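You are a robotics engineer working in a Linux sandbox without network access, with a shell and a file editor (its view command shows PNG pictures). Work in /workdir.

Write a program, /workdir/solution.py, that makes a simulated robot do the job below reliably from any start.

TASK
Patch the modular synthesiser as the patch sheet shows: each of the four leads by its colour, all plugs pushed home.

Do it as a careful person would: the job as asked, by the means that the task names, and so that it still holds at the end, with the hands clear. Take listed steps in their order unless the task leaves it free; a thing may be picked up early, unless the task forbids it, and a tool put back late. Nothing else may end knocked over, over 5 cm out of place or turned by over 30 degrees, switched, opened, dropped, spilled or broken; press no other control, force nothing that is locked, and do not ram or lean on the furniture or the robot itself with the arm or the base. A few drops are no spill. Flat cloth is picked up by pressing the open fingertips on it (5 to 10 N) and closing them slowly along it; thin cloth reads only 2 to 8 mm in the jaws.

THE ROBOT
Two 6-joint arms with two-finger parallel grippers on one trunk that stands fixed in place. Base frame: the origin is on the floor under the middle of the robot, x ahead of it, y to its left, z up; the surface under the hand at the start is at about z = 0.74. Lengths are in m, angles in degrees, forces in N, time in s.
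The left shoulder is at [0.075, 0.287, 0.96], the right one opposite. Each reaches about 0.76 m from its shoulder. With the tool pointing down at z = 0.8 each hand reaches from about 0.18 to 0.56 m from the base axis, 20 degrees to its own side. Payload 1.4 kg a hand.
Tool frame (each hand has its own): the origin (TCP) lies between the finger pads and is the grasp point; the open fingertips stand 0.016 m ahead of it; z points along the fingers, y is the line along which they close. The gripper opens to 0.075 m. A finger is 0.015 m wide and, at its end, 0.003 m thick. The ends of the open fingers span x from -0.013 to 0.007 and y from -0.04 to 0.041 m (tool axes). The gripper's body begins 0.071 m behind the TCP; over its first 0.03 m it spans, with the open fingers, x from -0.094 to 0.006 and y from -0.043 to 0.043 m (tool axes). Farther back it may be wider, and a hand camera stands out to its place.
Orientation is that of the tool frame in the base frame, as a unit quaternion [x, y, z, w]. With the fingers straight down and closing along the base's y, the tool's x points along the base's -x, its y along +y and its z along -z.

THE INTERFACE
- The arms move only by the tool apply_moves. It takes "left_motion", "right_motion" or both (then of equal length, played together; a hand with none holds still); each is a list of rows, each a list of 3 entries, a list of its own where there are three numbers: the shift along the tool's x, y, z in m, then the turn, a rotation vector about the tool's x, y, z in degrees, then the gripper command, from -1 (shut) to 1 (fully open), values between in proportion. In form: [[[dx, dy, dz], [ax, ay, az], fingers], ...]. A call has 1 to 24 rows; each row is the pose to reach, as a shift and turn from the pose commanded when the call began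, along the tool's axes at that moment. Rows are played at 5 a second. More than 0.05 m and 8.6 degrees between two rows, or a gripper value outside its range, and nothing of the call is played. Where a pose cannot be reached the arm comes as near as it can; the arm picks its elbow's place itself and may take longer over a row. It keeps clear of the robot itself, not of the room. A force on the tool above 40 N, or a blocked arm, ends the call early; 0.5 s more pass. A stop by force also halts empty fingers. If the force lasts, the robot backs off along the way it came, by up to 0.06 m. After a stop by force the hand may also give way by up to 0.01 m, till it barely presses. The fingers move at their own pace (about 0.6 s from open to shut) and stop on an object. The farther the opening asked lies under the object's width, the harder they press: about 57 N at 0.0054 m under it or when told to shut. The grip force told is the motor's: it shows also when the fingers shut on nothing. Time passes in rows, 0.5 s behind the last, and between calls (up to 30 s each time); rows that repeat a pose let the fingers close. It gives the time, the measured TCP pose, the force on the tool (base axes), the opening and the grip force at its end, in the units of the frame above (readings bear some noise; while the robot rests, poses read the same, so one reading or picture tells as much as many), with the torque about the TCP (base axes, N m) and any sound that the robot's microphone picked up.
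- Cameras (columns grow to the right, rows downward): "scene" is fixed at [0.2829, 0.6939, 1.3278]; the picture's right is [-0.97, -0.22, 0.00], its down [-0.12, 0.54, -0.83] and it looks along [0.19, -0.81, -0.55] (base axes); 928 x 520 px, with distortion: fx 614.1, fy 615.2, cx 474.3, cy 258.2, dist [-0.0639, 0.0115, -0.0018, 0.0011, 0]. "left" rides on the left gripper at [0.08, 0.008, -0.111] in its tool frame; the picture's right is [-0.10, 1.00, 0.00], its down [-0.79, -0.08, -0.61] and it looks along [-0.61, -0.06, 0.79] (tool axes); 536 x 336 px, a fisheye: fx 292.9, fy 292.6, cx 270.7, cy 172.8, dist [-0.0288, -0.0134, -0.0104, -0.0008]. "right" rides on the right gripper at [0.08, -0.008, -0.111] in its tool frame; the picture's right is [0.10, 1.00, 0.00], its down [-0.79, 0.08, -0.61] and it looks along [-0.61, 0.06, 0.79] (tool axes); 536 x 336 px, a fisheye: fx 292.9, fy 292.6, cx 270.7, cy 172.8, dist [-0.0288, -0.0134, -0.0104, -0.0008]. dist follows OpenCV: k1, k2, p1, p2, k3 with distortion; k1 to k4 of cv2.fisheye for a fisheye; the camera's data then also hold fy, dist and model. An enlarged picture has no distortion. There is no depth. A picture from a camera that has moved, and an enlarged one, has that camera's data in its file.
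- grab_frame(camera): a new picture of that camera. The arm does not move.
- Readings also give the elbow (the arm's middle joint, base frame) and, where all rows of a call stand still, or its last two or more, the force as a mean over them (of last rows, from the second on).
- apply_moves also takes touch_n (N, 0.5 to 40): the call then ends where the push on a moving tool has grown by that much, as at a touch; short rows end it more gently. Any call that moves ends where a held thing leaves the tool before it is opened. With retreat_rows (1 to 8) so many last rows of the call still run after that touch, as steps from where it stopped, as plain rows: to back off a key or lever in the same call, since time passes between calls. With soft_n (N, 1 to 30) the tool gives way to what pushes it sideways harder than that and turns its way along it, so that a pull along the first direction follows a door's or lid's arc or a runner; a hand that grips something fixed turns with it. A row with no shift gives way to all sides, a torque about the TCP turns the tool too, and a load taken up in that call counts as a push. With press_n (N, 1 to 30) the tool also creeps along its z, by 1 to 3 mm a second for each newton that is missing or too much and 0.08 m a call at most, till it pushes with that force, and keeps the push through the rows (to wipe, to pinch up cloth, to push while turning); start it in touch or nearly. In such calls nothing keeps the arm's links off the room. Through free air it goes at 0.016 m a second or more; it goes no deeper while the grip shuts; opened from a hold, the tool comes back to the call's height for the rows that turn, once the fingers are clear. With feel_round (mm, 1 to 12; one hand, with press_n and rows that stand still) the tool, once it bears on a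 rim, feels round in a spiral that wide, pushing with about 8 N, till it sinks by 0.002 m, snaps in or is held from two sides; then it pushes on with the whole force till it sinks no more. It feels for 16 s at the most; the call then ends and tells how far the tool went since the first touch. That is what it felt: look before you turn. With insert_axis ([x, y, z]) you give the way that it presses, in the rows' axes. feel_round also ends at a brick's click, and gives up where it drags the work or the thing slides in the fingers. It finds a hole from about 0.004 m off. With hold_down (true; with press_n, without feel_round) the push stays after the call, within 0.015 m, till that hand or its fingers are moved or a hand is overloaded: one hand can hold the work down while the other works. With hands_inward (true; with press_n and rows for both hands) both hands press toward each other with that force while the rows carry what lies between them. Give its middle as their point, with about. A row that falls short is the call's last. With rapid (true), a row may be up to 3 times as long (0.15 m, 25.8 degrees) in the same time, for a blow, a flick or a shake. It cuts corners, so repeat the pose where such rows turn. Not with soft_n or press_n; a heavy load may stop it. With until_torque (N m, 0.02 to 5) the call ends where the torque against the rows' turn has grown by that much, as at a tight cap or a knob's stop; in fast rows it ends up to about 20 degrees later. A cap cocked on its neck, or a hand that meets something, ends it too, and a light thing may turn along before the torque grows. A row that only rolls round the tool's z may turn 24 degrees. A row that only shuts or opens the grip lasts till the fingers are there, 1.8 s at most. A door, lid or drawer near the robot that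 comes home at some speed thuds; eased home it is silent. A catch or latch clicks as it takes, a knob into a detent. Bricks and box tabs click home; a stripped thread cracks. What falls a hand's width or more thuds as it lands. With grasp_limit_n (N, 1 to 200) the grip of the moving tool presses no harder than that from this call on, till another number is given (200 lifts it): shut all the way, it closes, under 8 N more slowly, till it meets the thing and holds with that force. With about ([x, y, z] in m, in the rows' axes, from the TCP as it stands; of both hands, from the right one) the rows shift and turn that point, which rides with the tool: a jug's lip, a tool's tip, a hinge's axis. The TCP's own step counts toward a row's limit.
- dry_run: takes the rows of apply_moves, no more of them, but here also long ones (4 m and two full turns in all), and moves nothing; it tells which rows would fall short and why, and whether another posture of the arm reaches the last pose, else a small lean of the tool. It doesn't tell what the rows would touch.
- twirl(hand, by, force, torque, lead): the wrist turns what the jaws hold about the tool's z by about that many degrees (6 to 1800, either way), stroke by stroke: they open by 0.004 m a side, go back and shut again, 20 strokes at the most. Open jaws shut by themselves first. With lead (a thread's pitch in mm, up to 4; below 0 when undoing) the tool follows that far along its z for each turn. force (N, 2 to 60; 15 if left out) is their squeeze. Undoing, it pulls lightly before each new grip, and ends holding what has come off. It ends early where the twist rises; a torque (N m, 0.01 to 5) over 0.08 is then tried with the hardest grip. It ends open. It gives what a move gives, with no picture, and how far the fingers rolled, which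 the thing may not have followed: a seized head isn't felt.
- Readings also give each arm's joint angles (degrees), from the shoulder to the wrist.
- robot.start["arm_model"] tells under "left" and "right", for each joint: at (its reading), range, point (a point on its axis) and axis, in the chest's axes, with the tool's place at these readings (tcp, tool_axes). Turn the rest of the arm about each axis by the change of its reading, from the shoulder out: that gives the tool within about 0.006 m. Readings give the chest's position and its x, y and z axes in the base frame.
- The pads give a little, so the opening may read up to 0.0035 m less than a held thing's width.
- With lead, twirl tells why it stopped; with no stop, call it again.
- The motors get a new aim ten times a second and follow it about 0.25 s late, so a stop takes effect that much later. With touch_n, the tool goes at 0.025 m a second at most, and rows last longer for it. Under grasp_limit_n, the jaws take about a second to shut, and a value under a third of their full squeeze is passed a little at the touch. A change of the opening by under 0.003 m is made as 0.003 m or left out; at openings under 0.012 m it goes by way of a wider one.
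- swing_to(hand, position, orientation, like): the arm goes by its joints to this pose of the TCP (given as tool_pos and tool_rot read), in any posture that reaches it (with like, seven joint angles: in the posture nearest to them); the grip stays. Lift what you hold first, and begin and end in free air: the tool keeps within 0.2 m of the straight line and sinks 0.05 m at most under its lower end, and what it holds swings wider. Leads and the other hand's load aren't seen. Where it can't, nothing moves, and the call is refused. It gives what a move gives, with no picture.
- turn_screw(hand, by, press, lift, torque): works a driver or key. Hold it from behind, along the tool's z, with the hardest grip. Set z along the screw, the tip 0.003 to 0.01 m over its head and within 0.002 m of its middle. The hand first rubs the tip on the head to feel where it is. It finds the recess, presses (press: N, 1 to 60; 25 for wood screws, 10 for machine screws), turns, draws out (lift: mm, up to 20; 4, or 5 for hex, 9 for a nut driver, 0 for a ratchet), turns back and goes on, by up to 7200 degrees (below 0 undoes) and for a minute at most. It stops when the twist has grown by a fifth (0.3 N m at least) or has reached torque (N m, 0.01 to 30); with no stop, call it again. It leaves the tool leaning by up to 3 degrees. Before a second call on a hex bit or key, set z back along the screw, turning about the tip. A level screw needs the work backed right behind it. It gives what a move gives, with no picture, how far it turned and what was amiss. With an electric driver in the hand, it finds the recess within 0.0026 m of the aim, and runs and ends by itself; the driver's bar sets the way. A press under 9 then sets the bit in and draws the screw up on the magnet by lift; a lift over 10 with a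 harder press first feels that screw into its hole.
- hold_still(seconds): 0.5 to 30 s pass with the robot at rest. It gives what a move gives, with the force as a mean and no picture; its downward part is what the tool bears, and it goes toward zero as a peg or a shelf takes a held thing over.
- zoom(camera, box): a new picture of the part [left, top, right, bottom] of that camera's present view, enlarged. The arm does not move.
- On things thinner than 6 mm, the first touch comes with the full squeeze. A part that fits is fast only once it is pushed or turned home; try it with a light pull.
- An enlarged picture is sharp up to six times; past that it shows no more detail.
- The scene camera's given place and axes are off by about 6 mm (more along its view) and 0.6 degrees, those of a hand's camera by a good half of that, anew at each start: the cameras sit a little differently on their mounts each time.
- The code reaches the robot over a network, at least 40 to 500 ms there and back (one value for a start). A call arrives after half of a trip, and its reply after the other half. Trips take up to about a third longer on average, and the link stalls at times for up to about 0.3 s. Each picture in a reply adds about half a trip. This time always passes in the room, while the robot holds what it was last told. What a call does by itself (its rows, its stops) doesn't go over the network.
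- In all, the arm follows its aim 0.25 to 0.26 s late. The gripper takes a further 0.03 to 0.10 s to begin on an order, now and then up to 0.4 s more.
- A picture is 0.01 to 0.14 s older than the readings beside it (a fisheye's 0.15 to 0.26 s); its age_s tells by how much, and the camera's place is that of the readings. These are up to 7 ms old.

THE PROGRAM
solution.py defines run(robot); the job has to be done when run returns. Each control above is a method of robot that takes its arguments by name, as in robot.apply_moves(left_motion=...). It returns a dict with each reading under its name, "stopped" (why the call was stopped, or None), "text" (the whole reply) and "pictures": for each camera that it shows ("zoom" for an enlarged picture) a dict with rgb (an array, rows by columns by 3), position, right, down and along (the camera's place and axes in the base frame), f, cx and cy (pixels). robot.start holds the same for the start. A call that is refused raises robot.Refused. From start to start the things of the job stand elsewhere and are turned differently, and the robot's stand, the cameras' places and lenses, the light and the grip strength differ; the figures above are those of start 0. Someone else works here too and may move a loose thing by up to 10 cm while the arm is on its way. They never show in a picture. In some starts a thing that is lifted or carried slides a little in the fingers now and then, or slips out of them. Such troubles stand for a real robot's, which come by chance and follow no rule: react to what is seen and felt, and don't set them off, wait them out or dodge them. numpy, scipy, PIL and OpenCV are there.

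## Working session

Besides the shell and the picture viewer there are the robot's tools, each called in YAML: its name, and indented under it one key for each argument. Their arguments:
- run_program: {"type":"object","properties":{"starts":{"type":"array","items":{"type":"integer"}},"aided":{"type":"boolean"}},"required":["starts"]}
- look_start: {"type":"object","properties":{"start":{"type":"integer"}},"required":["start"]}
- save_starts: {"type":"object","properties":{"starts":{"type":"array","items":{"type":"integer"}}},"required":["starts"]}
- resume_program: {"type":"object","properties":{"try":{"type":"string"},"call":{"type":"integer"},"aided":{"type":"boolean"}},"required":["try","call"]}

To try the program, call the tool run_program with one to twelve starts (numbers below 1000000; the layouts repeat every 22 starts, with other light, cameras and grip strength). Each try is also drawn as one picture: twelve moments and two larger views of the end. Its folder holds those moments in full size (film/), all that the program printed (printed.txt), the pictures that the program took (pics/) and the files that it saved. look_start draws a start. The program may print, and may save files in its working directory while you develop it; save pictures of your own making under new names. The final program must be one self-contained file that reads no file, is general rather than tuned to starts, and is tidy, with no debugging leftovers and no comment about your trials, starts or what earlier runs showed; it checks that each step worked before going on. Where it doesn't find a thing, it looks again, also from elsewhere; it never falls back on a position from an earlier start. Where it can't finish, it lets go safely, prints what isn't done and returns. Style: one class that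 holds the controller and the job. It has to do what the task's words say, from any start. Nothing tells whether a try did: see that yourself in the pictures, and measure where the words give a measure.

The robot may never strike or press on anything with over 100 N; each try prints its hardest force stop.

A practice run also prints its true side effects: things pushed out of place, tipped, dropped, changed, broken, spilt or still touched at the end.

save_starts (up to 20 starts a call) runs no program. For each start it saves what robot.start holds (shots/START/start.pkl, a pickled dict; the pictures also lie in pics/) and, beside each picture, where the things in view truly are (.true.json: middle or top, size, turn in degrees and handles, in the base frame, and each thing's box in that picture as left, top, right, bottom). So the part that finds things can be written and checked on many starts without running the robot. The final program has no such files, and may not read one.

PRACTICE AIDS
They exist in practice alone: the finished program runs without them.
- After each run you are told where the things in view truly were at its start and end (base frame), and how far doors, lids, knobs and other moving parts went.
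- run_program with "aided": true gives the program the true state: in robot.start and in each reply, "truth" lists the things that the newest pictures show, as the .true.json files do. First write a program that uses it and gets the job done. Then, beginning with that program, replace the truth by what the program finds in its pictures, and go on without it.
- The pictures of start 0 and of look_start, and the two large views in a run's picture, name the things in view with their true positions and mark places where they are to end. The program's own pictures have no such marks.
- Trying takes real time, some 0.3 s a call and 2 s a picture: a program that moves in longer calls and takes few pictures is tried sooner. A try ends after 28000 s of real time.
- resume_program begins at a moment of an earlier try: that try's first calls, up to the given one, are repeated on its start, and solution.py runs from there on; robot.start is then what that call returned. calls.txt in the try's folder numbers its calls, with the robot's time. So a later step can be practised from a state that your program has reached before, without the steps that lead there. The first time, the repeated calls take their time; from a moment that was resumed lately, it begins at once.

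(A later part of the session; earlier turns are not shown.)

```bash
cd /workdir && sed -n 401,900p src/e_job.py
```

```text
        self.park(OTHER[hand], here[1, 3], tool[1, 3])
        self.move({hand: path}, 0.025)
        self.touch_down(hand, tool)
        tool = self.pose(hand)
        plug = tool @ self.held.pop(hand)
        return flat_frame([*plug[:2, 3], min(ground_of(plug), fingertip_height(tool)) + BARREL_RADIUS], heading_of(plug))

    def regrip(self, hand, plug):
        """Tilt the hand about a plug that it has set down. The fingers stay close, as the cable would swing it round."""
        grasp = self.plugging_grasp(hand, plug)
        if grasp is None:
            self.leave_plug(hand)
            return False
        self.grip(hand, CAGE_WIDTH)
        self.move({hand: [raised(grasp, 0.002)]})
        return self.shut_on_table(hand, plug, grasp)

    def pick_up(self, attempt, hook):
        """Take hold of a plug of the lead, first trying the one that lies freer. Gives the hand that holds it."""
        for retry in range(attempt, attempt + 4):
            plugs, views = self.survey()
            clutter = clutter_map(views, self.colour)
            plugs.sort(key=lambda plug: clutter[map_cells(plug_area(plug))].mean())
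            plug = plugs[retry % len(plugs)]
            grasp_of = self.carrying_grasp if retry or clutter_about(clutter, plug) > 12 else self.best_grasp
            for hand in [hook] if hook else sorted(SIDES, key=lambda hand: -SIDES[hand] * plug[1, 3]):
                self.park(OTHER[hand], plug[1, 3])
                if grasp_of(hand, plug) is not None:
                    if self.pick(hand, plug, grasp_of):
                        return hand
                    break
        raise RuntimeError(f"no hand got hold of a {self.colour} plug")

    def draw(self, hand, path):
        """Draw the held lead along a path. False, with the hand back where it began, if the lead holds it fast."""
        start = self.pose(hand)
        for goal in path:
            for _ in range(3):
                self.send({hand: [goal]}, 0.015, touch_n=5)
                if not self.reading["stopped"]:
                    break
            else:
                self.move({hand: [start]}, 0.02)
                return False
        return True

    def pinch_case(self, hand):
        """Take the synthesiser by the front edge of its wooden cheek."""
        for further in (0, 0.003, 0.006):
            grasp = self.station(hand, further - PANEL_DEPTH / 2, CHEEK_Y, -0.03, 0, 48) @ frame([0.006, 0, -FINGERTIP])
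            self.opening[hand] = 0.036
            self.move({hand: [self.panel @ shifted(grasp, [-0.04, 0, 0.11])]})
            self.sight_panel(hand, WIDE_BOX)
            self.panel = levelled(self.panel)
            self.move({hand: [self.panel @ shifted(grasp, [-0.025, 0, 0.03]), self.panel @ shifted(grasp, [-0.012, 0, 0])]}, 0.02)
            self.adjust(hand, self.panel @ shifted(grasp, [0.005, 0, 0]))
            if 0.01 < self.grip(hand, 0) < 0.016:
                return
            self.leave_case(hand)
        raise RuntimeError("the synthesiser's cheek cannot be gripped")

    def leave_case(self, hand):
        self.grip(hand, 0.03)
        self.move({hand: [shifted(self.pose(hand), [-0.025, 0, 0.01]), shifted(self.pose(hand), [-0.04, 0, 0.08])]}, 0.02)

    def unhook(self, hand):
        """Free the held lead from round a foot: the other hand tilts the case back while this one draws the lead out."""
        lifter = OTHER[hand]
        self.pinch_case(lifter)
        level = self.pose(lifter)
        hinge = placed(self.panel, [FOOT_X, 0, TABLE_Z - PANEL_Z])
        tilted = nudged(level, np.r_[0, 0, 0, self.panel[:3, :3] @ [-0.03 * SIDES[lifter], 0.13, 0]], hinge)
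        for force in np.arange(6, 22, 2):
            self.bear(lifter, [tilted], -force)
            if self.pose(lifter)[2, 3] > level[2, 3] + 0.013:
                break
        x, y, _ = placed(self.panel, [-FOOT_X, SIDES[hand] * FOOT_Y, 0])
        out = self.station(hand, 0.3, SIDES[hand] * y + np.sqrt(max(0.24 ** 2 - (x - 0.3) ** 2, 0)), 0.79, -20, -15)
        freed = self.draw(hand, [out, raised(out, 0.18)])
        self.bear(lifter, [level], 0)
        self.leave_case(lifter)
        return freed

    def lift_lead(self, attempt):
        """Take a lead up by one plug. One that runs in under the synthesiser near a foot may be looped round it."""
        entries = entries_of(self.find_panel(), self.colour)
        outer = entries and (len(entries) != 2 or abs(entries[1]) > FOOT_Y - 0.016)
        hook = self.nearer_hand(entries[-1]) if outer else self.hooks.get(self.colour)
        hand = self.pick_up(attempt, hook)
        start = self.pose(hand)
        self.move({hand: [raised(start, 0.015)]})
        if hook and not self.unhook(hand):
            raise RuntimeError("the lead does not come out from under the synthesiser")
        here = self.pose(hand)
        self.park(OTHER[hand], here[1, 3], 0)
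        if not self.draw(hand, [self.station(hand, 0.38, SIDES[hand] * here[1, 3], 1.03, 0, 20)]):
            self.hooks[self.colour] = self.nearer_hand(placed(inv(self.panel), start[:3, 3])[1])
            raise RuntimeError("the lead is caught under the synthesiser")

    @staticmethod
    def nearer_hand(y):
        return "left" if y > 0 else "right"

    def retake(self, hand):
        """Get the loose end of a lead whose other end is plugged in. It cannot be hung up, so it is turned to suit on the table."""
        at_once = True
        for _ in range(6):
            (plug, *_), views = self.survey()
            clutter = clutter_map(views, self.colour)
            carrier = OTHER[hand] if SIDES[hand] * plug[1, 3] < -0.1 else hand
            self.park(OTHER[carrier], plug[1, 3])
            if at_once and carrier == hand and self.plugging_grasp(hand, plug) is not None:
                if self.pick(hand, plug, self.plugging_grasp):
                    return
                at_once = False
            elif self.pick(carrier, plug, self.carrying_grasp):
                at_once = True
                forwards = self.held[carrier][0, 0] < 0
                plug = self.set_down(carrier, self.resting_pose(carrier, hand, clutter))
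                if carrier != hand or not forwards:
                    self.leave_plug(carrier)
                elif self.regrip(hand, plug):
                    return
        raise RuntimeError(f"the {hand} hand got no hold of a {self.colour} plug")

    # ------------------------------------------------------------ catching a hanging plug

    def hanging_pose(self, hand, heading):
        """The pose in which a hand that holds one plug has the other one hanging at the catching place.

        The cable leaves the hand at about this heading, and as little upward as can be, since a sharp bend would stay in it.
        """
        tools = [self.station(hand, 0, 0, 0, yaw, pitch) @ flat_frame(0, spin)
                 for yaw, pitch, spin in grid([-75, -50, -25, 0], [30, 50, 70], np.arange(-105, 106, 35))]
        tools.sort(key=lambda tool: (tool @ self.held[hand])[:3, 0] @ ([0, 0, 1] - flat_frame(0, SIDES[hand] * heading)[:3, 0]))
        for tool in tools:
            tool = shifted(tool, CATCHING_PLACE - middle_of(far_end(tool @ self.held[hand])))
            if self.reaches(hand, tool):
                return tool
        raise RuntimeError(f"the {hand} hand cannot hold the lead up")

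    def sight_hanging(self, hand, plug, box, reach):
        view = self.look(hand, box)
        return view, hanging_plug(view, self.colour, plug, reach)

    def locate_hanging(self, hand):
        """Look at the hanging plug from several sides. Gives three sightings that agree, else none."""
        sightings, plug = [], far_end(self.pose(OTHER[hand]) @ self.held[OTHER[hand]])
        for yaw, higher in ((-85, 0), (-58, 0), (-32, 0), (-45, 0.06), (-70, 0.06), (-95, 0.03), (-58, -0.03)):
            place = middle_of(plug) + [0, 0, 0.05 + higher * (not sightings)]
            station = backed(shifted(self.station(hand, 0, 0, 0, yaw, 56), place), 0.11)
            if self.reaches(hand, station) and self.allows({hand: [station]}):
                self.send({hand: [station]})
                view, seen = self.sight_hanging(hand, plug, WIDE_BOX, 0.12)
                if seen is not None:
                    sightings = sightings[-2:] + [(view, seen)]
                    plug, disagreement = triangulated(sightings)
                    if len(sightings) == 3 and disagreement < 0.004:
                        return sightings
        return []

    def way_in(self, hand, sightings):
        """The heading and lean with which the hand gets to the hanging plug and does not push its cable; None if there is none."""
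        plug = triangulated(sightings)[0]
        cable = cable_over([view for view, _ in sightings], self.colour, plug)
        ways = grid(SIDES[hand] * np.arange(-110, -9, 10), [GRIP_LEAN, GRIP_LEAN - 6, GRIP_LEAN + 10])
        gaps = np.array([clearance(catching_pose(plug, *way), cable) for way in ways])
        costs = np.abs(ways - [-45 * SIDES[hand], GRIP_LEAN]) @ [0.0001, 0.001] - gaps
        for index in np.argsort(costs):
            path = [backed(catching_pose(plug, *ways[index]), distance) for distance in (0.07, 0.035, 0)]
            if gaps[index] > 0.003 and all(self.reaches(hand, pose) for pose in path) and self.allows({hand: path}):
                _p("way", ways[index], "gap", gaps[index], len(cable), cable[:, 2].max(initial=0) - plug[2, 3])
                return ways[index]
        return None

    def close_in(self, hand, sightings, way):
        """Bring the fingers round the hanging plug, looking again as they come, and grip it. False if that fails.

        The views misjudge the plug's distance, alike each time, so the hand reaches on by what it found wanting before.
        """
        def short_of(plug, distance):
            return backed(catching_pose(plug, *way), distance - self.overreach[hand])

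        plug = triangulated(sightings)[0]
        self.opening[hand] = 0.05
        self.send({hand: [short_of(plug, 0.075), short_of(plug, 0.04)]}, 0.025)
        if norm(self.pose(hand)[:3, 3] - short_of(plug, 0.04)[:3, 3]) > 0.012:
            return False
        for distance, opening in ((0.02, 0.04), (0.003, 0.03)):
            self.opening[hand] = opening
            self.adjust(hand, short_of(plug, distance))
            view, seen = self.sight_hanging(hand, plug, PLUG_BOX, 0.025)
            if seen is not None:
                plug = triangulated(sightings + 4 * [(view, seen)])[0]
        self.opening[hand] = 0.018
        self.adjust(hand, short_of(plug, 0))
        if not self.shut_on(hand, shifted(plug, short_of(plug, 0)[:3, 3] - catching_pose(plug, *way)[:3, 3])):
            return False
        self.overreach[hand] += 0.6 * np.clip(GRIP_DEPTH - grip_of(self.held[hand])[1], -0.005, 0.005)
        if not sits_right(self.held[hand]):
            del self.held[hand]
        return hand in self.held

    def withdraw(self, hand):
        """Open the fingers and take them back from a hanging lead, and out to the hand's own side."""
        self.grip(hand, 0.04)
        back = backed(self.pose(hand), 0.06)
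        self.send({hand: [back, self.station(hand, 0.34, max(SIDES[hand] * back[1, 3] + 0.04, 0.16), 0.9, -60, 50)]}, 0.025)

    def catch(self, hand):
        """Take the plug that hangs from the other hand. If it hangs awkwardly, that hand turns the lead."""
        for heading in (50, 95, 50, -120, -170, 95):
            self.opening[hand] = FULL_WIDTH
            self.send({OTHER[hand]: [self.hanging_pose(OTHER[hand], heading)]}, 0.02)
            sightings = self.locate_hanging(hand)
            way = self.way_in(hand, sightings) if sightings else None
            if way is not None and self.close_in(hand, sightings, way):
                return
            self.withdraw(hand)
        raise RuntimeError(f"the {hand} hand did not catch the hanging plug")

    def side_by_side(self, middle, z):
        """Bring the hands to one height, first parting them if one stands over the other."""
        goals = {hand: tool_pose([0.38, middle + side * 0.075, z], -side * 25, 50) for hand, side in SIDES.items()}
        self.move({hand: [raised(goal, 0.55 * (self.pose(hand)[2, 3] - z)), goal] for hand, goal in goals.items()}, 0.025)

    def regrasp(self, hand):
        """Hang the lead from the other hand, let go of this hand's plug and catch it afresh."""
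        self.side_by_side(0, 0.96)
        self.send({OTHER[hand]: [self.hanging_pose(OTHER[hand], 50)], hand: [self.station(hand, 0.39, 0.09, 0.92, -50, 55)]}, 0.025)
        del self.held[hand]
        self.withdraw(hand)
        self.catch(hand)

    def take_lead(self, attempt):
        """Get each loose end of a lead into a hand, held for plugging."""
        loose = self.loose_ends(self.colour)
        if len(loose) == 1:
            if not self.held:
                self.find_panel()
                self.retake(*loose)
                self.move({hand: [raised(self.pose(hand), 0.09)] for hand in loose}, 0.025)
            return
        if not self.held:
            self.lift_lead(attempt)
        for hand in self.free_hands():
            self.catch(hand)
        for hand in SIDES:
            if not sits_right(self.held[hand]):
                self.regrasp(hand)

    # ------------------------------------------------------------ plugging in

    def upright(self, hand, place, height):
        """The tool pose that stands the held plug over a place on the panel, with its tip at this height."""
        way = placed(self.panel, place) - self.arms[hand].points[0]
        yaw = np.degrees(np.arctan2(way[1], way[0])) - heading_of(self.panel)
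        yaw = -SIDES[hand] * np.clip(-SIDES[hand] * yaw, 0, 25)
        plug = self.panel @ flat_frame(place + [0, 0, height + PIN_LENGTH], yaw) @ frame(0, turn([0, -np.pi / 2, 0]))
        return plug @ inv(self.held[hand])

    def tip(self, hand):
        """Where the held plug's tip is in the panel's frame."""
        return placed(inv(self.panel) @ self.pose(hand) @ self.held[hand], [-PIN_LENGTH, 0, 0])

    def sight_panel(self, hand, box):
        """Take the panel's pose from a fresh view of this hand. Gives the view; None if it doesn't show the panel."""
        view = self.look(hand, box)
        pose = self.track_panel(view)
        if pose is None:
            return None
        self.panel = view.pose @ pose
        return view

    def follow_panel(self, hand):
        """Sight the panel from close over it, where the view is too flat for more than a small correction."""
        view = self.look(hand, PANEL_BOX)
        pose, _, count = fit_panel(view, inv(view.pose) @ self.panel, True, (8, 5, 3, 2), (0.002, 0.008))
        if count >= 40:
            self.panel = view.pose @ pose

    def gauge(self):
        """Hold the hands side by side, so that each one's camera measures how the other's plug sits. A bad hold is taken afresh."""
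        middle = placed(self.panel, np.mean(list(self.patch[self.colour].values()), 0))[1]
        for attempt in range(6):
            self.side_by_side(middle, 0.88 + 0.02 * (attempt % 2))
            bad = [hand for hand in self.held if not self.measure_lean(hand)]
            if not bad:
                return
            if attempt % 2:
                if len(self.held) < 2:
                    break
                self.regrasp(bad[0])
        raise RuntimeError(f"a {self.colour} plug does not sit right in the fingers")

    def measure_lean(self, hand):
        watcher = OTHER[hand]
        focus, *middle = self.lens[watcher]
        x, y, z = placed(self.mount[watcher] @ inv(self.pose(watcher)), middle_of(self.pose(hand) @ self.held[hand]))
        centre = middle + focus * np.arctan2(np.hypot(x, y), z) * unit(np.array([x, y]))
        view = self.look(watcher, np.rint(np.r_[centre - 45, centre + 45]).astype(int).tolist())
        held = fit_held_plug(view, self.colour, inv(view.pose) @ self.pose(hand), self.held[hand])
        if held is not None:
            self.held[hand] = held
        return held is not None and sits_right(held)

    def approach(self, hand, jack):
        """Bring a plug before its jack and sight the panel from there. The other hand keeps beside it, or out of the way."""
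        other = OTHER[hand]
        self.park(other, placed(self.panel, jack)[1])
        beside = {other: [self.upright(other, np.array([-0.09, jack[1] + SIDES[other] * 0.14, 0]), 0.035)]} if other in self.held else {}
        for back, height in ((0.04, 0.03), (0.07, 0.06), (0.04, 0.04), (0.1, 0.09), (0.04, 0.05)):
            self.move({hand: [self.upright(hand, jack - [back, 0, 0], height)], **beside}, 0.025)
            if (self.sight_panel(hand, PANEL_BOX) or self.sight_panel(hand, WIDE_BOX)) and back < 0.05:
                return
        raise RuntimeError("the panel is not where it was")

    def aim(self, hand, jack):
        """Bring the held plug's tip just short of a jack and just over the panel. Gives the way that the hand faces there."""
        self.move({hand: [self.upright(hand, jack, 0.014)]}, 0.015)
        self.inspect(hand, 0.0003)
        self.follow_panel(hand)
        ahead = unit((inv(self.panel) @ self.pose(hand))[:3, 2] * [1, 1, 0])
        for _ in range(5):
            self.adjust(hand, self.upright(hand, jack - 0.004 * ahead, 0.003))
            self.follow_panel(hand)
            miss = self.tip(hand) - jack
            if abs(np.cross(miss, ahead)[2]) < 0.0008 and -0.006 < miss @ ahead < -0.002:
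                break
        return ahead

    def find_hole(self, hand, jack, shift):
        """Get the tip into a jack's mouth. The camera tells depth poorly, so the tip lands short and slides ahead."""
        ahead = self.aim(hand, jack + shift)
        start = self.tip(hand) * [1, 1, 0]
        for stretch in np.arange(0, 0.016, 0.001).reshape(-1, 4):
            self.bear(hand, [self.upright(hand, start + way * ahead, 0) for way in stretch], 2.5)
            self.follow_panel(hand)
            if self.tip(hand)[2] < -0.0012:
                return True
        return False

    def leaning(self, hand, mouth, depth, pitch, roll=0):
        """The tool pose that holds the plug so deep in a jack, leant about the jack's mouth by these angles."""
        pose = self.upright(hand, mouth, -depth)
        lean = np.radians(pitch) * pose[:3, 1] + np.radians(roll) * np.cross(pose[:3, 1], self.panel[:3, 2])
        return nudged(pose, np.r_[0, 0, 0, lean], placed(self.panel, mouth))

    def ease_in(self, hand):
        """Sink the pin from the jack's mouth to its catch. Gives the lean at which it went; None if it sticks."""
        for pitch, force in ((0, 4), (0, 7), (3, 7), (-3, 7), (6, 7), (-6, 7)):
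            self.bear(hand, [self.leaning(hand, self.tip(hand) * [1, 1, 0], 0.006, pitch)] * 2, force)
            self.follow_panel(hand)
            if self.tip(hand)[2] < -0.0045:
                return pitch
        return None

    def draw_out(self, hand):
        """Pull a plug that has not snapped in out of its jack. False if it sits fast there after all."""
        self.send({hand: [raised(self.pose(hand), 0.025)]}, 0.006)
        if self.tip(hand)[2] < 0:
            self.play({hand: [self.as_command(hand, raised(self.pose(hand), 0.01), [0, 0, 8])] * 3}, pace=0.01)
        self.play({hand: [self.read_pose(hand)]})
        return self.tip(hand)[2] > -0.002

    def seat(self, hand, jack):
        """Steer the held plug into a jack and push it home. If it wedges, draw it out, measure it again and begin anew."""
        self.snapped = False
        for back in (0, 0.003, 0, 0.006, 0, 0.003):
            self.approach(hand, jack)
            pitch = self.ease_in(hand) if self.find_hole(hand, jack, [-back, 0, 0]) else None
            if self.snapped or pitch is not None and self.push_home(hand, pitch) or not self.draw_out(hand):
                return
            self.move({hand: [self.upright(hand, self.tip(hand) * [1, 1, 0], 0.02), self.upright(hand, np.array([-0.08, jack[1], 0]), 0.03)]}, 0.025)
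            self.gauge()
        raise RuntimeError("a plug does not go into its jack")

    def pressing(self, hand, pose, force):
        """The command that presses the plug down with a force, or with as much of it as the soft arm can give."""
        arm = self.arms[hand]
        way = np.r_[0.2 * unit(pose[:2, 2]), -1]
        for part in np.arange(force, 0, -1.0):
            command = self.as_command(hand, pose, part * way)
            if norm(solve(arm, command) - self.angles(hand)) < GREATEST_TWIST and norm(command[:3, 3] - pose[:3, 3]) < GREATEST_LAG:
                return command
        return self.as_command(hand, pose)

    def push_home(self, hand, pitch):
        """Push the entered plug harder and harder till it snaps in, rocking it so that it cannot wedge. Then ease off."""
        mouth = self.tip(hand) * [1, 1, 0]
        stages = [(12, 0, 0), (16, 0, 0)]
        stages += [(force, lean, roll) for force, swing, roll in ((19, 4, 0), (22, 7, 0), (26, 7, 1.5), (29, 7, -1.5))
                   for lean in swing * np.array([0, 0.5, 1, 0.5, 0, -0.5, -1, -0.5])]
        for force, lean, roll in stages:
            pose = self.leaning(hand, mouth, 0.011, pitch + lean, roll)
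            self.play({hand: [self.pressing(hand, pose, force)]}, pace=0.02)
            _p("   stage", force, lean, roll)
            if self.snapped or self.reading["stopped"]:
                break
        if self.snapped and not self.reading["stopped"]:
            self.play({hand: [self.pressing(hand, self.leaning(hand, mouth, 0.014, pitch + lean + extra, roll), force + 2)
                              for extra in (0, 2, 2, 0, 0, -2, -2, 0)]})
        if not self.reading["stopped"]:
            self.play({hand: [self.pressing(hand, pose, part) for part in np.linspace(force, 0, 5)[1:]]})
        self.play({hand: [self.read_pose(hand)]})
        return self.snapped

    def let_go(self, hand):
        """Open the fingers a little and draw them back off a plug that stands in the panel."""
        del self.held[hand]
        self.grip(hand, 0.018)
        self.move({hand: [self.pose(hand) @ frame([0, 0, -0.05])]}, 0.015)
        self.opening[hand] = 0.05
        self.move({hand: [shifted(self.pose(hand), [-0.01, 0, 0.04])]})

    def gap_under(self, hand, jack):
        """How far the plug in a jack is seen to stand off the panel."""
        view = self.sight_panel(hand, PANEL_BOX) or self.sight_panel(hand, WIDE_BOX)
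        if view is None:
            return 0
        guess = inv(view.pose) @ self.panel @ frame(jack, turn([0, -np.pi / 2, 0]))
        pose, share = fit_plug(view, tint_of(view.rgb, self.colour), guess, [0.005, 0.0005, 0.0003, 1e-4, 0.01, 0.03])
        return (inv(self.panel) @ view.pose @ pose)[2, 3] if share > 0.5 else 0

    def release(self, hand, jack):
        """Let go of a plug that stands in its jack and look whether it is home. If it isn't, take it again and push."""
        held = self.held[hand]
        for pushes_left in (2, 1, 0):
            grasp = self.pose(hand)
            self.let_go(hand)
            if self.gap_under(hand, jack) < 0.0025:
                break
            if not pushes_left:
                self.proud.add((self.colour, hand))
                break
            self.opening[hand] = 0.02
            self.move({hand: [grasp @ frame([0, 0, -0.05]), grasp]}, 0.012)
            self.held[hand], self.snapped = held, False
            self.grip(hand, 0)
            self.push_home(hand, 0)
        self.move({hand: [shifted(self.pose(hand), [-0.04, SIDES[hand] * 0.04, 0.01])]})

    def plug_in(self):
        """Plug in the held ends of a lead, the one for the back row first."""
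        jacks = self.patch[self.colour]
        self.gauge()
        for hand in sorted(self.held, key=lambda hand: -jacks[hand][0]):
            self.seat(hand, jacks[hand])
            self.seated[self.colour, hand] = jacks[hand]
            self.release(hand, jacks[hand])
        self.panel = levelled(self.panel)

    def back_off(self):
        """After a mishap: take the free hands up and out, and the others up from the panel, as far as they get."""
        self.panel = levelled(self.panel)
        for hand in SIDES:
            here = self.pose(hand)
            if hand in self.held:
                self.send({hand: [raised(here, np.clip(0.88 - here[2, 3], 0, 0.06))]}, 0.015)
            else:
                self.opening[hand] = np.clip(self.reading[hand + "_width"], PICK_WIDTH, FULL_WIDTH)
                clear = raised(here, max(0.9 - here[2, 3], 0))
                self.send({hand: [clear, shifted(clear, [0, SIDES[hand] * 0.1, 0]), self.station(hand, 0.31, 0.4, 0.97, 0, -3)]}, 0.025)

    def lay_down(self):
        """Put what the hands hold back on the table, and raise them."""
        hands = list(self.held)
        self.held.clear()
        middle = sum(self.pose(hand)[1, 3] for hand in hands) / max(len(hands), 1)
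        goals = {hand: self.station(hand, self.panel[0, 3] - 0.21, SIDES[hand] * middle + 0.09 * (len(hands) - 1), TABLE_Z + 0.03, -20, 0)
                 for hand in hands}
        for height in (0.1, 0):
            self.send({hand: [raised(goal, min(height, max(self.pose(hand)[2, 3] - goal[2, 3], 0)))] for hand, goal in goals.items()}, 0.02)
        for hand in hands:
            self.grip(hand, PICK_WIDTH)
        self.send({hand: [raised(goal, 0.12)] for hand, goal in goals.items()}, 0.02)

    def loose_ends(self, colour):
        return [hand for hand in SIDES if (colour, hand) not in self.seated]

    def patch_lead(self, colour):
        """Plug in both ends of a lead. After a mishap, go on with what is still held, or lay it down and begin anew."""
        self.colour = colour
        for attempt in range(5):
            if not self.loose_ends(colour):
                return
            try:
                self.take_lead(attempt)
                self.plug_in()
            except (RuntimeError, self.robot.Refused) as trouble:
                print(f"Trouble with the {colour} lead: {trouble}.")
                self.back_off()
                if not self.slipped or attempt == 4:
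                    self.lay_down()
                self.slipped = False

    def check_plugs(self):
        """Look over the panel, and count a plug as loose again if no view shows it in its jack."""
        sightings = self.find_panel()
        for (colour, hand), jack in list(self.seated.items()):
```

```bash
cd /workdir && sed -n 900,940p src/e_job.py; cat build.sh devlog.py ed.py sm.py; cat t45.py tc.py rv.py t40.py t43.py; ls runs; df -h . | tail -1; nproc
```

```text
        for (colour, hand), jack in list(self.seated.items()):
            barrel = jack + grid([0], [0], np.linspace(0.003, 0.023, 11))
            if len(sightings) == 2 and all(tinted_share(view, placed(pose, barrel), colour) < 0.1 for view, pose in sightings):
                del self.seated[colour, hand]

    def report(self):
        for colour in COLOURS:
            if self.loose_ends(colour):
                print(f"Not done: the {colour} lead has {len(self.loose_ends(colour))} of its plugs still loose.")
        for colour, _ in self.proud:
            print(f"Not done: a {colour} plug does not look pushed home.")

    def run(self):
        """Do the job. Leads that use the front row go last, as their plugs would stand in the way of the back row."""
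        try:
            self.calibrate_cameras()
            self.calibrate_arms()
            self.read_patch()
            for _ in range(2):
                for colour in sorted(COLOURS, key=lambda colour: -min(jack[0] for jack in self.patch[colour].values())):
                    self.patch_lead(colour)
                self.check_plugs()
                if not any(map(self.loose_ends, COLOURS)):
                    break
            for hand in SIDES:
                self.park(hand)
        except (RuntimeError, self.robot.Refused) as trouble:
            print(f"Stopping: {trouble}.")
        self.report()


def run(robot):
    Patcher(robot).run()
#!/bin/bash
# ./build.sh [final | experiment.py]
cd /workdir; cat src/[0a-z]_*.py > solution.py
[ "$1" = final ] || cat devlog.py $1 >> solution.py
python -m py_compile solution.py && wc -l solution.py


# ================================================================ development logging (not in the final file)
import time as _time, pickle as _pickle, functools as _ft, traceback as _tb
np.set_printoptions(suppress=True, linewidth=220, precision=1)
_LOG = open("trace.txt", "w"); _VIEWS = []; _S = SimpleNamespace(n=0, depth=0, truth={}, t0=_time.time())
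def _p(*a):
    print("%3d" % _S.n, " " * _S.depth, *a, file=_LOG, flush=True)
def _fmt(v):
    if isinstance(v, np.ndarray) and v.shape == (4, 4): return "<%s h%.0f>" % (v[:3, 3] * 1e3, heading_of(v))
    if isinstance(v, np.ndarray): return str(v * 1e3) if v.size < 7 else "arr"
    if isinstance(v, (list, tuple)): return "[" + ",".join(_fmt(k) for k in v[:4]) + "]"
    if isinstance(v, float): return "%.4f" % v
    if isinstance(v, (str, bool, int, np.bool_)) or v is None: return str(v)
    return getattr(v, "__name__", "_")
class _Robot:
    def __init__(s, r): s.r = r; s.start = r.start; s.Refused = r.Refused
    def __getattr__(s, name):
        def call(**kw):
            if hasattr(_S, "job"): _STATES[_S.n] = _pickle.dumps({k: v for k, v in vars(_S.job).items() if k not in ("robot", "reading")})
            assert _S.n < 1000
            _S.n += 1; t = _time.time(); m = getattr(s.r, name)(**kw)
            if m.get("truth") is not None: _S.truth = m["truth"]
            if name == "dry_run" and "short" in m["text"]: _p("dry", m["text"][:200])
            if name == "apply_moves":
                hs = [h for h in SIDES if h + "_motion" in kw]
                extra = [l for l in m["text"].split("\n") if not l.startswith(("time", "left_", "right_", "chest", "left joints", "right joints"))]
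                _p("mv", "t%.0f r%.1f" % (m["time"], _time.time() - t), len(kw[hs[0] + "_motion"]), *["%s %s %s F%s w%.1f g%.0f" % (h[0], np.array(m[h + "_tool_pos"]) * 1e3,
                   tool_angles(frame(0, Rotation.from_quat(m[h + "_tool_rot"]).as_matrix())), np.array(m[h + "_force"]), m[h + "_width"] * 1e3, m[h + "_finger_force"]) for h in hs], m["stopped"] or "", extra or "")
            return m
        return call
def _wrap(name, after=None):
    f = getattr(Patcher, name)
    @_ft.wraps(f)
    def g(self, *a, **k):
        if after is None: _p(">", name, *map(_fmt, a))
        _S.depth += 1
        try: r = f(self, *a, **k)
        except Exception as e:
            _S.depth -= 1; _p("!", name, repr(e)); raise
        _S.depth -= 1
        if after: after(self, r, *a)
        elif r is not None: _p("<", name, _fmt(r))
        return r
    setattr(Patcher, name, g)
def _true_plug(colour, near):
    c = [t for t in _S.truth if t["name"] == str(colour) + " patch plug"]
    return min(c, key=lambda t: norm(t["centre"] - near)) if c else None
def _look(self, v, hand, box):
    _VIEWS.append(dict(n=_S.n, hand=hand, f=v.f, centre=v.centre, pose=v.pose, tool=v.tool, width=self.reading[hand + "_width"], held=self.held.get(hand), panel=self.panel, truth=_S.truth, colour=self.colour))
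def _held(self, hand):
    H = self.held[hand]
    return "grip %s axis %.1f %.1f" % (placed(inv(H), [0, 0, FINGERTIP]) * 1e3, np.degrees(np.arctan2(-H[2, 0], -H[0, 0])), np.degrees(np.arcsin(H[1, 0])))
def _inspect(self, r, hand, *a):
    _p("inspect", r, _held(self, hand))
def _sight(self, r, hand, *a):
    out = ""
    if hand in self.held:
        out = "pitch %.1f " % np.degrees(np.arcsin((inv(self.panel) @ self.pose(hand) @ self.held[hand])[0, 0])) + "tip %s" % (self.tip(hand) * 1e3)
        cen = placed(self.pose(hand) @ self.held[hand], [0.01, 0, 0]); t = _true_plug(self.colour, cen)
        if t: out += " true plug %s tilt %s" % (np.array(t["centre"]) * 1e3, t["tilt"])
    _p("sight", r is not None, _fmt(self.panel), out)
def _near(self, r, hand, *a):
    t = r is not None and _true_plug(self.colour, middle_of(r))
    _p("plug_near", _fmt(r), "err %s %.0f tilt %.1f true %.0f" % ((placed(r, [0.01, 0, 0]) - t["centre"]) * 1e3, (heading_of(r) - t["yaw"] + 90) % 360 - 180, np.degrees(np.arcsin(r[2, 0])), 90 - t["tilt"]) if t else "")
def _explain(self, r, s):
    _p("explain", r, len(s), {h: np.degrees(e) for h, e in self.joint_error.items()}, {h: (self.mount[h][:3, 3] - self.told_mount[h][:3, 3]) * 1e3 for h in SIDES}, _fmt(self.panel))
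_LAG = []
def _lag(self, r, commands, *a):
    for h in commands:
        _LAG.append(dict(n=_S.n, hand=h, cmd=solve(self.arms[h], self.command[h]), read=solve(self.arms[h], self.read_pose(h)), angles=self.angles(h), force=self.reading[h + "_force"],
                         stopped=self.reading["stopped"], path=[solve(self.arms[h], c) for c in commands[h]], held=h in self.held, tip=self.tip(h) if h in self.held else None))
    for h in commands:
        if h in self.held and -0.025 < self.tip(h)[2] < -0.002 and self.tip(h)[0] > -0.065:
            t = _true_plug(self.colour, self.pose(h)[:3, 3]); _p("   tip", self.tip(h) * 1e3, t and (np.array(t["centre"]) * 1e3, t["tilt"]))
_wrap("play", _lag)
def _lean(self, r, hand):
    t = _true_plug(self.colour, self.pose(hand)[:3, 3])
    _p("lean", r, _held(self, hand), "tilt %.1f" % np.degrees(np.arccos((self.pose(hand) @ self.held[hand])[2, 0])), t and t["tilt"])
_wrap("measure_lean", _lean)
def _hang(self, r, hand, *a):
    t = r[1] is not None and _true_plug(self.colour, middle_of(r[1]))
    _p("hanging", _fmt(r[1]), "lean %s" % np.degrees(r[1][:2, 0]) if r[1] is not None else "", "err %s true tilt %d" % ((placed(r[1], [0.01, 0, 0]) - t["centre"]) * 1e3, t["tilt"]) if t else "")
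_wrap("sight_hanging", _hang)
_wrap("look", _look); _wrap("inspect", _inspect); _wrap("sight_panel", _sight); _wrap("follow_panel", _sight); _wrap("plug_near", _near); _wrap("explain", _explain)
for _n in [n for n in vars(Patcher) if not n.startswith("_") and n not in ("nearer_hand best_grasp sight_hanging way_in withdraw hanging_pose side_by_side shut_on_table send home_spot loose_ends report measure_lean choose_plug look inspect follow_panel sight_panel plug_near explain read_pose angles correction pose as_command reaches play move adjust grip station park first_grasp free_hands track_panel plugging_grasp carrying_grasp upright tip run touch_down way_beside free_spots rows allows waiting bear pressing leaning".split())]: _wrap(_n)
_STATES = {}
_init = Patcher.__init__
def _init2(self, robot):
    _S.job = self; _init(self, robot)
Patcher.__init__ = _init2
def restore(robot, name, n):
    """the job as it stood after call n of a run"""
    job = Patcher.__new__(Patcher); vars(job).update(_pickle.loads(_pickle.load(open("/workdir/runs/%s/states.pkl" % name, "rb"))[n]))
    vars(job).setdefault("hooks", {}); vars(job).setdefault("slipped", False); vars(job).setdefault("overreach", {h: 0.0035 for h in SIDES}); vars(job).setdefault("proud", set()); vars(job).setdefault("colour", None)
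    job.robot = robot; _S.n = n; _S.job = job; job.reading = robot.hold_still(seconds=0.5); return job
_run = run
def run(robot):
    try: globals().get("experiment", _run)(_Robot(robot))
    except Exception as e: _p(_tb.format_exc()[-600:] if not isinstance(e, RuntimeError) else ""); print("FAILED", repr(e))
    finally:
        _pickle.dump(_VIEWS, open("views.pkl", "wb")); _pickle.dump(_LAG, open("lag.pkl", "wb")); _pickle.dump(_STATES, open("states.pkl", "wb")); print("calls", _S.n, "real %.0f" % (_time.time() - _S.t0))
import glob
def sub(old,new,count=1):
    hits=[f for f in glob.glob('/workdir/src/*.py')+['/workdir/devlog.py'] if old in open(f).read()]
    assert len(hits)==1,(hits,old)
    s=open(hits[0]).read(); assert s.count(old)==count,(s.count(old),old)
    open(hits[0],'w').write(s.replace(old,new))
def method(name,new):
    """replace a whole function or method"""
    import re
    for f in glob.glob('/workdir/src/*.py'):
        s=open(f).read()
        m=re.search(r'^( *)def %s\(.*?(?=^\1def |^\1# ---|^def |^class |^# ---|\Z)'%name,s,re.S|re.M)
        if m:
            gap=m.group(0)[len(m.group(0).rstrip('\n')):]
            open(f,'w').write(s[:m.start()]+(new.strip('\n')+gap if new.strip() else '')+s[m.end():]); return
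    assert 0,name
# summary per run: sm.py RUNPREFIX
import sys,re,glob
for d in sorted(glob.glob(f'/workdir/runs/{sys.argv[1]}*')):
    L=open(d+'/trace.txt').read().split('\n'); print(d.split('/')[-1]); cur=''
    stage='';tilt='';holes=0;F=''
    for l in L:
        w=l.split()
        if len(w)<2: continue
        if '> patch_lead' in l: col=w[3][0].upper()
        elif '> take_lead' in l:
            if cur: print(cur)
            cur=' %s@%s '%(col,w[0])
        elif '< draw_out False' in l: cur+=' FAST ' 
        elif '> pick ' in l: cur+=w[3][0]+('P' if 'plugging' in l else 'B' if 'best' in l else 'C')
        elif '< pick ' in l or '< regrip' in l: cur+=' ' if 'True' in l else '! '
        elif '> unhook' in l: cur+='UNHOOK@%s '%w[0]
        elif '< draw False' in l: cur+='SNAG@%s '%w[0]
        elif '> catch ' in l: cur+='c'+w[3][0]
        elif '< close_in' in l: cur+=' ' if 'True' in l else '!@%s '%w[0]
        elif '< locate_hanging []' in l: cur+='?@%s '%w[0]
        elif '> retake' in l: cur+='RETAKE '
        elif w[1]=='lean' and w[2]=='False': cur+=' LEAN!@%s '%w[0]
        elif '> regrip' in l: cur+='g'
        elif '> seat' in l: holes=0; n=0; cur+='| %s@%s'%(w[3][0],w[0]); tilt=''
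        elif '> find_hole' in l: holes+=1
        elif 'sight' in l and 'true plug' in l and holes==1 and '< find_hole' not in cur[-1:] and not tilt: tilt=l.split('tilt')[1].strip()
        elif '> push_home' in l: cur+=' t%s h%d e%s'%(tilt,holes,w[4]); n=0
        elif ' stage ' in l: n+=1; stage='%s/%s'%(w[2],w[3])
        elif '< push_home' in l: cur+=' n%d %s %s'%(n,stage,'ok' if 'True' in l else 'NO')
        elif '> let_go' in l: cur+=' .'
        elif '< gap_under' in l: cur+=' g%.1f '%(float(w[3])*1e3) if w[3]!='None' else ' gNone '
        elif w[1]=='!': cur+=' [%s %s] '%(w[0],' '.join(w[2:])[:70]) if ' '.join(w[3:])[:40] not in cur[-90:] else ''
        elif w[1]=='mv' and ('blocked' in l or 'force on' in l.lower() or 'exceed' in l): cur+=' STOP@%s '%w[0]
        if 'thud' in l: cur+=' THUD@%s '%w[0]
    print(cur)
# holds: how got, own-camera estimate, gauge
import sys,re,glob
for d in sorted(glob.glob(f'/workdir/runs/{sys.argv[1]}*')):
    out=[]; pend={}; way=''
    for l in open(d+'/trace.txt'):
        w=l.split()
        if len(w)<2: continue
        g=lambda l:[float(x) for x in re.findall(r'-?\d+\.?\d*',l.split('grip')[1])]
        if w[1]=='way': way=re.sub(r'\s+',',',re.search(r'\[ *(.*?)\]',l).group(1))
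        if '> shut_on ' in l: hand=w[3]
        if w[1]=='inspect': ins=g(l); ok=w[2]
        if '< close_in True' in l: pend[hand]=(way,ins,ok)
        if '< close_in False' in l: out.append('FAIL@%s(%s)'%(w[0],way))
        if '< pick True' in l: pend[hand]=('table',ins,ok)
        if '> gauge' in l: order=None
        if w[1]=='lean':
            G=g(l)
            import pickle
            if 'V' not in globals() or VD!=d: V={v['n']:v for v in pickle.load(open(d+'/views.pkl','rb'))}; VD=d
            h={'left':'right','right':'left'}[V[int(w[0])]['hand']]
            if h in pend:
                wy,i,ok=pend.pop(h); out.append('%s%s(%s) a%.0f d%.1f%s>%.1f l%.0f>%.0f%s'%(h[0],w[0],wy,G[0],-i[2],'' if ok=='True' else '?',-G[2],i[3],G[3],'' if w[2]=='True' else ' BAD'))
    print(d.split('/')[-1],' | '.join(out))
# compact trace: tc.py RUN pattern|number [lines]
import sys,re,glob
d=sorted(glob.glob(f'/workdir/runs/{sys.argv[1]}*'))[-1]; L=open(d+'/trace.txt').read().split('\n')
a=sys.argv[2]; i=next(i for i,l in enumerate(L) if (l.split()[:1] and l.split()[0].isdigit() and int(l.split()[0])>=int(a) if a.isdigit() else re.search(a,l)))
out=[]
for l in L[i:]:
    l=re.sub(r' +',' ',l).replace('[ ','[').replace(' ]',']').replace('hand out of reach, approached as far as the arm can','OOR').strip()
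    l=re.sub(r"'stops so far: [^']*',? ?",'',l).replace('[]','').replace('. ',' ').replace('.]',']')
    l=re.sub(r'mv t\d+ r[\d.]+ ','',l); l=re.sub(r'sight True <[^>]*>','S',l).replace('true plug ','T').replace('array','').replace(' tip in tool','')
    l=l.replace('the arm would meet the other arm','ARM').replace('hand would fall short','short')
    if ' dry ' in l: l=l[:70]
    if re.match(r'\d+ tip ',l) and out: out[-1]=re.sub(r' [lr] \[[^\]]*\]','',out[-1],count=1)+' '+l.split(' ',1)[1].replace(',',''); continue
    out.append(l[:220])
print('\n'.join(out[:int(sys.argv[3]) if len(sys.argv)>3 else 999]))
# load the views of a run, in order, with their images
exec(open('/workdir/tv.py').read())
import json
def run_dir(run): return sorted(glob.glob(f'/workdir/runs/{run}*'))[-1]
def views(run):
    d=run_dir(run); V=pickle.load(open(d+'/views.pkl','rb'))
    fs=sorted(glob.glob(d+'/pics/*_zoom.png'),key=lambda f:int(f.split('/')[-1].split('_')[0]))
    fs=fs[len(fs)-len(V):]
    out={}
    for m,f in zip(V,fs):
        m['file']=f; out[m['n']]=SimpleNamespace(**m)
    return out
def load(v):
    v.rgb=cv2.imread(v.file)[...,::-1].astype(np.float32); v.clear=hand_mask(v,v.width); return v
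def show(ims,cols=3,w=520):
    ims=[cv2.resize(np.ascontiguousarray(np.clip(i,0,255).astype(np.uint8)),(w,w*i.shape[0]//i.shape[1]),interpolation=cv2.INTER_AREA) for i in ims]
    while len(ims)%cols: ims.append(ims[0]*0)
    cv2.imwrite('/workdir/view/m.png',np.vstack([np.hstack(ims[i:i+cols]) for i in range(0,len(ims),cols)])[...,::-1])
def label(im,t):
    im=np.ascontiguousarray(np.clip(im,0,255).astype(np.uint8)); cv2.putText(im,str(t),(4,22),0,0.7,(255,0,255),2); return im
def dots(im,px,c=(0,255,255),r=1):
    for x in np.atleast_2d(px): cv2.circle(im,tuple(np.rint(np.clip(x,-9999,9999)).astype(int)),r,c,-1)
if __name__=='__main__' and sys.argv[0].endswith('rv.py'):
    V=views(sys.argv[1]); ns=[]
    for a in sys.argv[4:]:
        lo,hi=map(int,a.split('-')) if '-' in a else (int(a),int(a)); ns+=[n for n in V if lo<=n<=hi]
    show([label(load(V[n]).rgb,f'{n} {V[n].hand}') for n in ns],int(sys.argv[2]),int(sys.argv[3])); print(ns)
exec(open('rv.py').read().split("if __name__")[0])
V=views(sys.argv[1])
for n in V:
    if any(int(a.split('-')[0])<=n<=int(a.split('-')[1]) for a in sys.argv[2:]):
        v=V[n]; print(n,v.hand[0],[(np.round(np.array(t['centre'])*1e3).astype(int).tolist(),t['tilt'],t['yaw']+90) for t in v.truth if t['name']==v.colour+' patch plug'])
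exec(open('rv.py').read().split("if __name__")[0])
import pickle
S=pickle.load(open(run_dir('031_start134')+'/states.pkl','rb'))
j=Patcher.__new__(Patcher); vars(j).update(pickle.loads(S[88]))
for hand in SIDES:
    arm=j.arms[hand]; print(np.degrees(arm.limits))
    for p in (0,20,40):
        t=j.station(hand,0.39,0.05,1.12,-35,p); e=eased(arm,t); print(hand,p,np.degrees(solve(arm,t)),tool_angles(e),np.degrees(solve(arm,e)))
hand='left'
for name,H in (('plug',j.held['left']),('carry',centred(frame([0.013,0,0.011],turn([0,0,np.pi])))),('flip',centred(frame([-0.013,0,0.011])))):
  for heading in (55,15,90,-100,-160):
    ways=grid([-75,-50,-25,0],[30,45,60,72],np.arange(-105,106,35))
    tools=[j.station(hand,0,0,0,y,p)@flat_frame(0,s) for y,p,s in ways]
    costs=[(t@H)[:3,0]@(np.array([0,0,1])-flat_frame(0,heading)[:3,0]) for t in tools]
    for k,i in enumerate(np.argsort(costs)):
        t=shifted(tools[i],CATCHING_PLACE-middle_of(far_end(tools[i]@H)))
        if j.reaches(hand,t): print(name,heading,k,ways[i],t[:3,3]*1e3,'exit %.0f el %.0f'%(heading_of(t@H),np.degrees(np.arcsin((t@H)[2,0]))),np.degrees(solve(j.arms[hand],t))); break
003_start0
004_start3
004_start9
005_start3
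006_start14
006_start19
006_start5
006_start6
007_start19
007_start5
008_start3
008_start5
009_start5
010_start3
010_start5
011_start3
012_start3
012_start5
013_start3
013_start5
013_start9
014_start15
014_start3
014_start5
014_start9
015_start5
016_start15
016_start5
016_start9
017_start5
018_start0
018_start15
018_start5
018_start9
019_start101
019_start102
019_start104
019_start105
019_start106
019_start107
019_start108
019_start109
020_start101
021_start101
022_start101
022_start102
022_start105
022_start106
022_start108
022_start109
022_start111
022_start117
023_start101
024_start101
024_start102
024_start106
024_start107
024_start108
024_start111
024_start112
024_start114
024_start117
024_start118
025_start111
026_start128
026_start129
026_start133
026_start134
026_start139
026_start145
027_start145
028_start145
029_start134
030_start134
031_start129
031_start133
031_start134
031_start145
032_start128
032_start129
032_start133
032_start136
032_start139
032_start145
/dev/vda        252G  6.1G   76G   8% /
2
```

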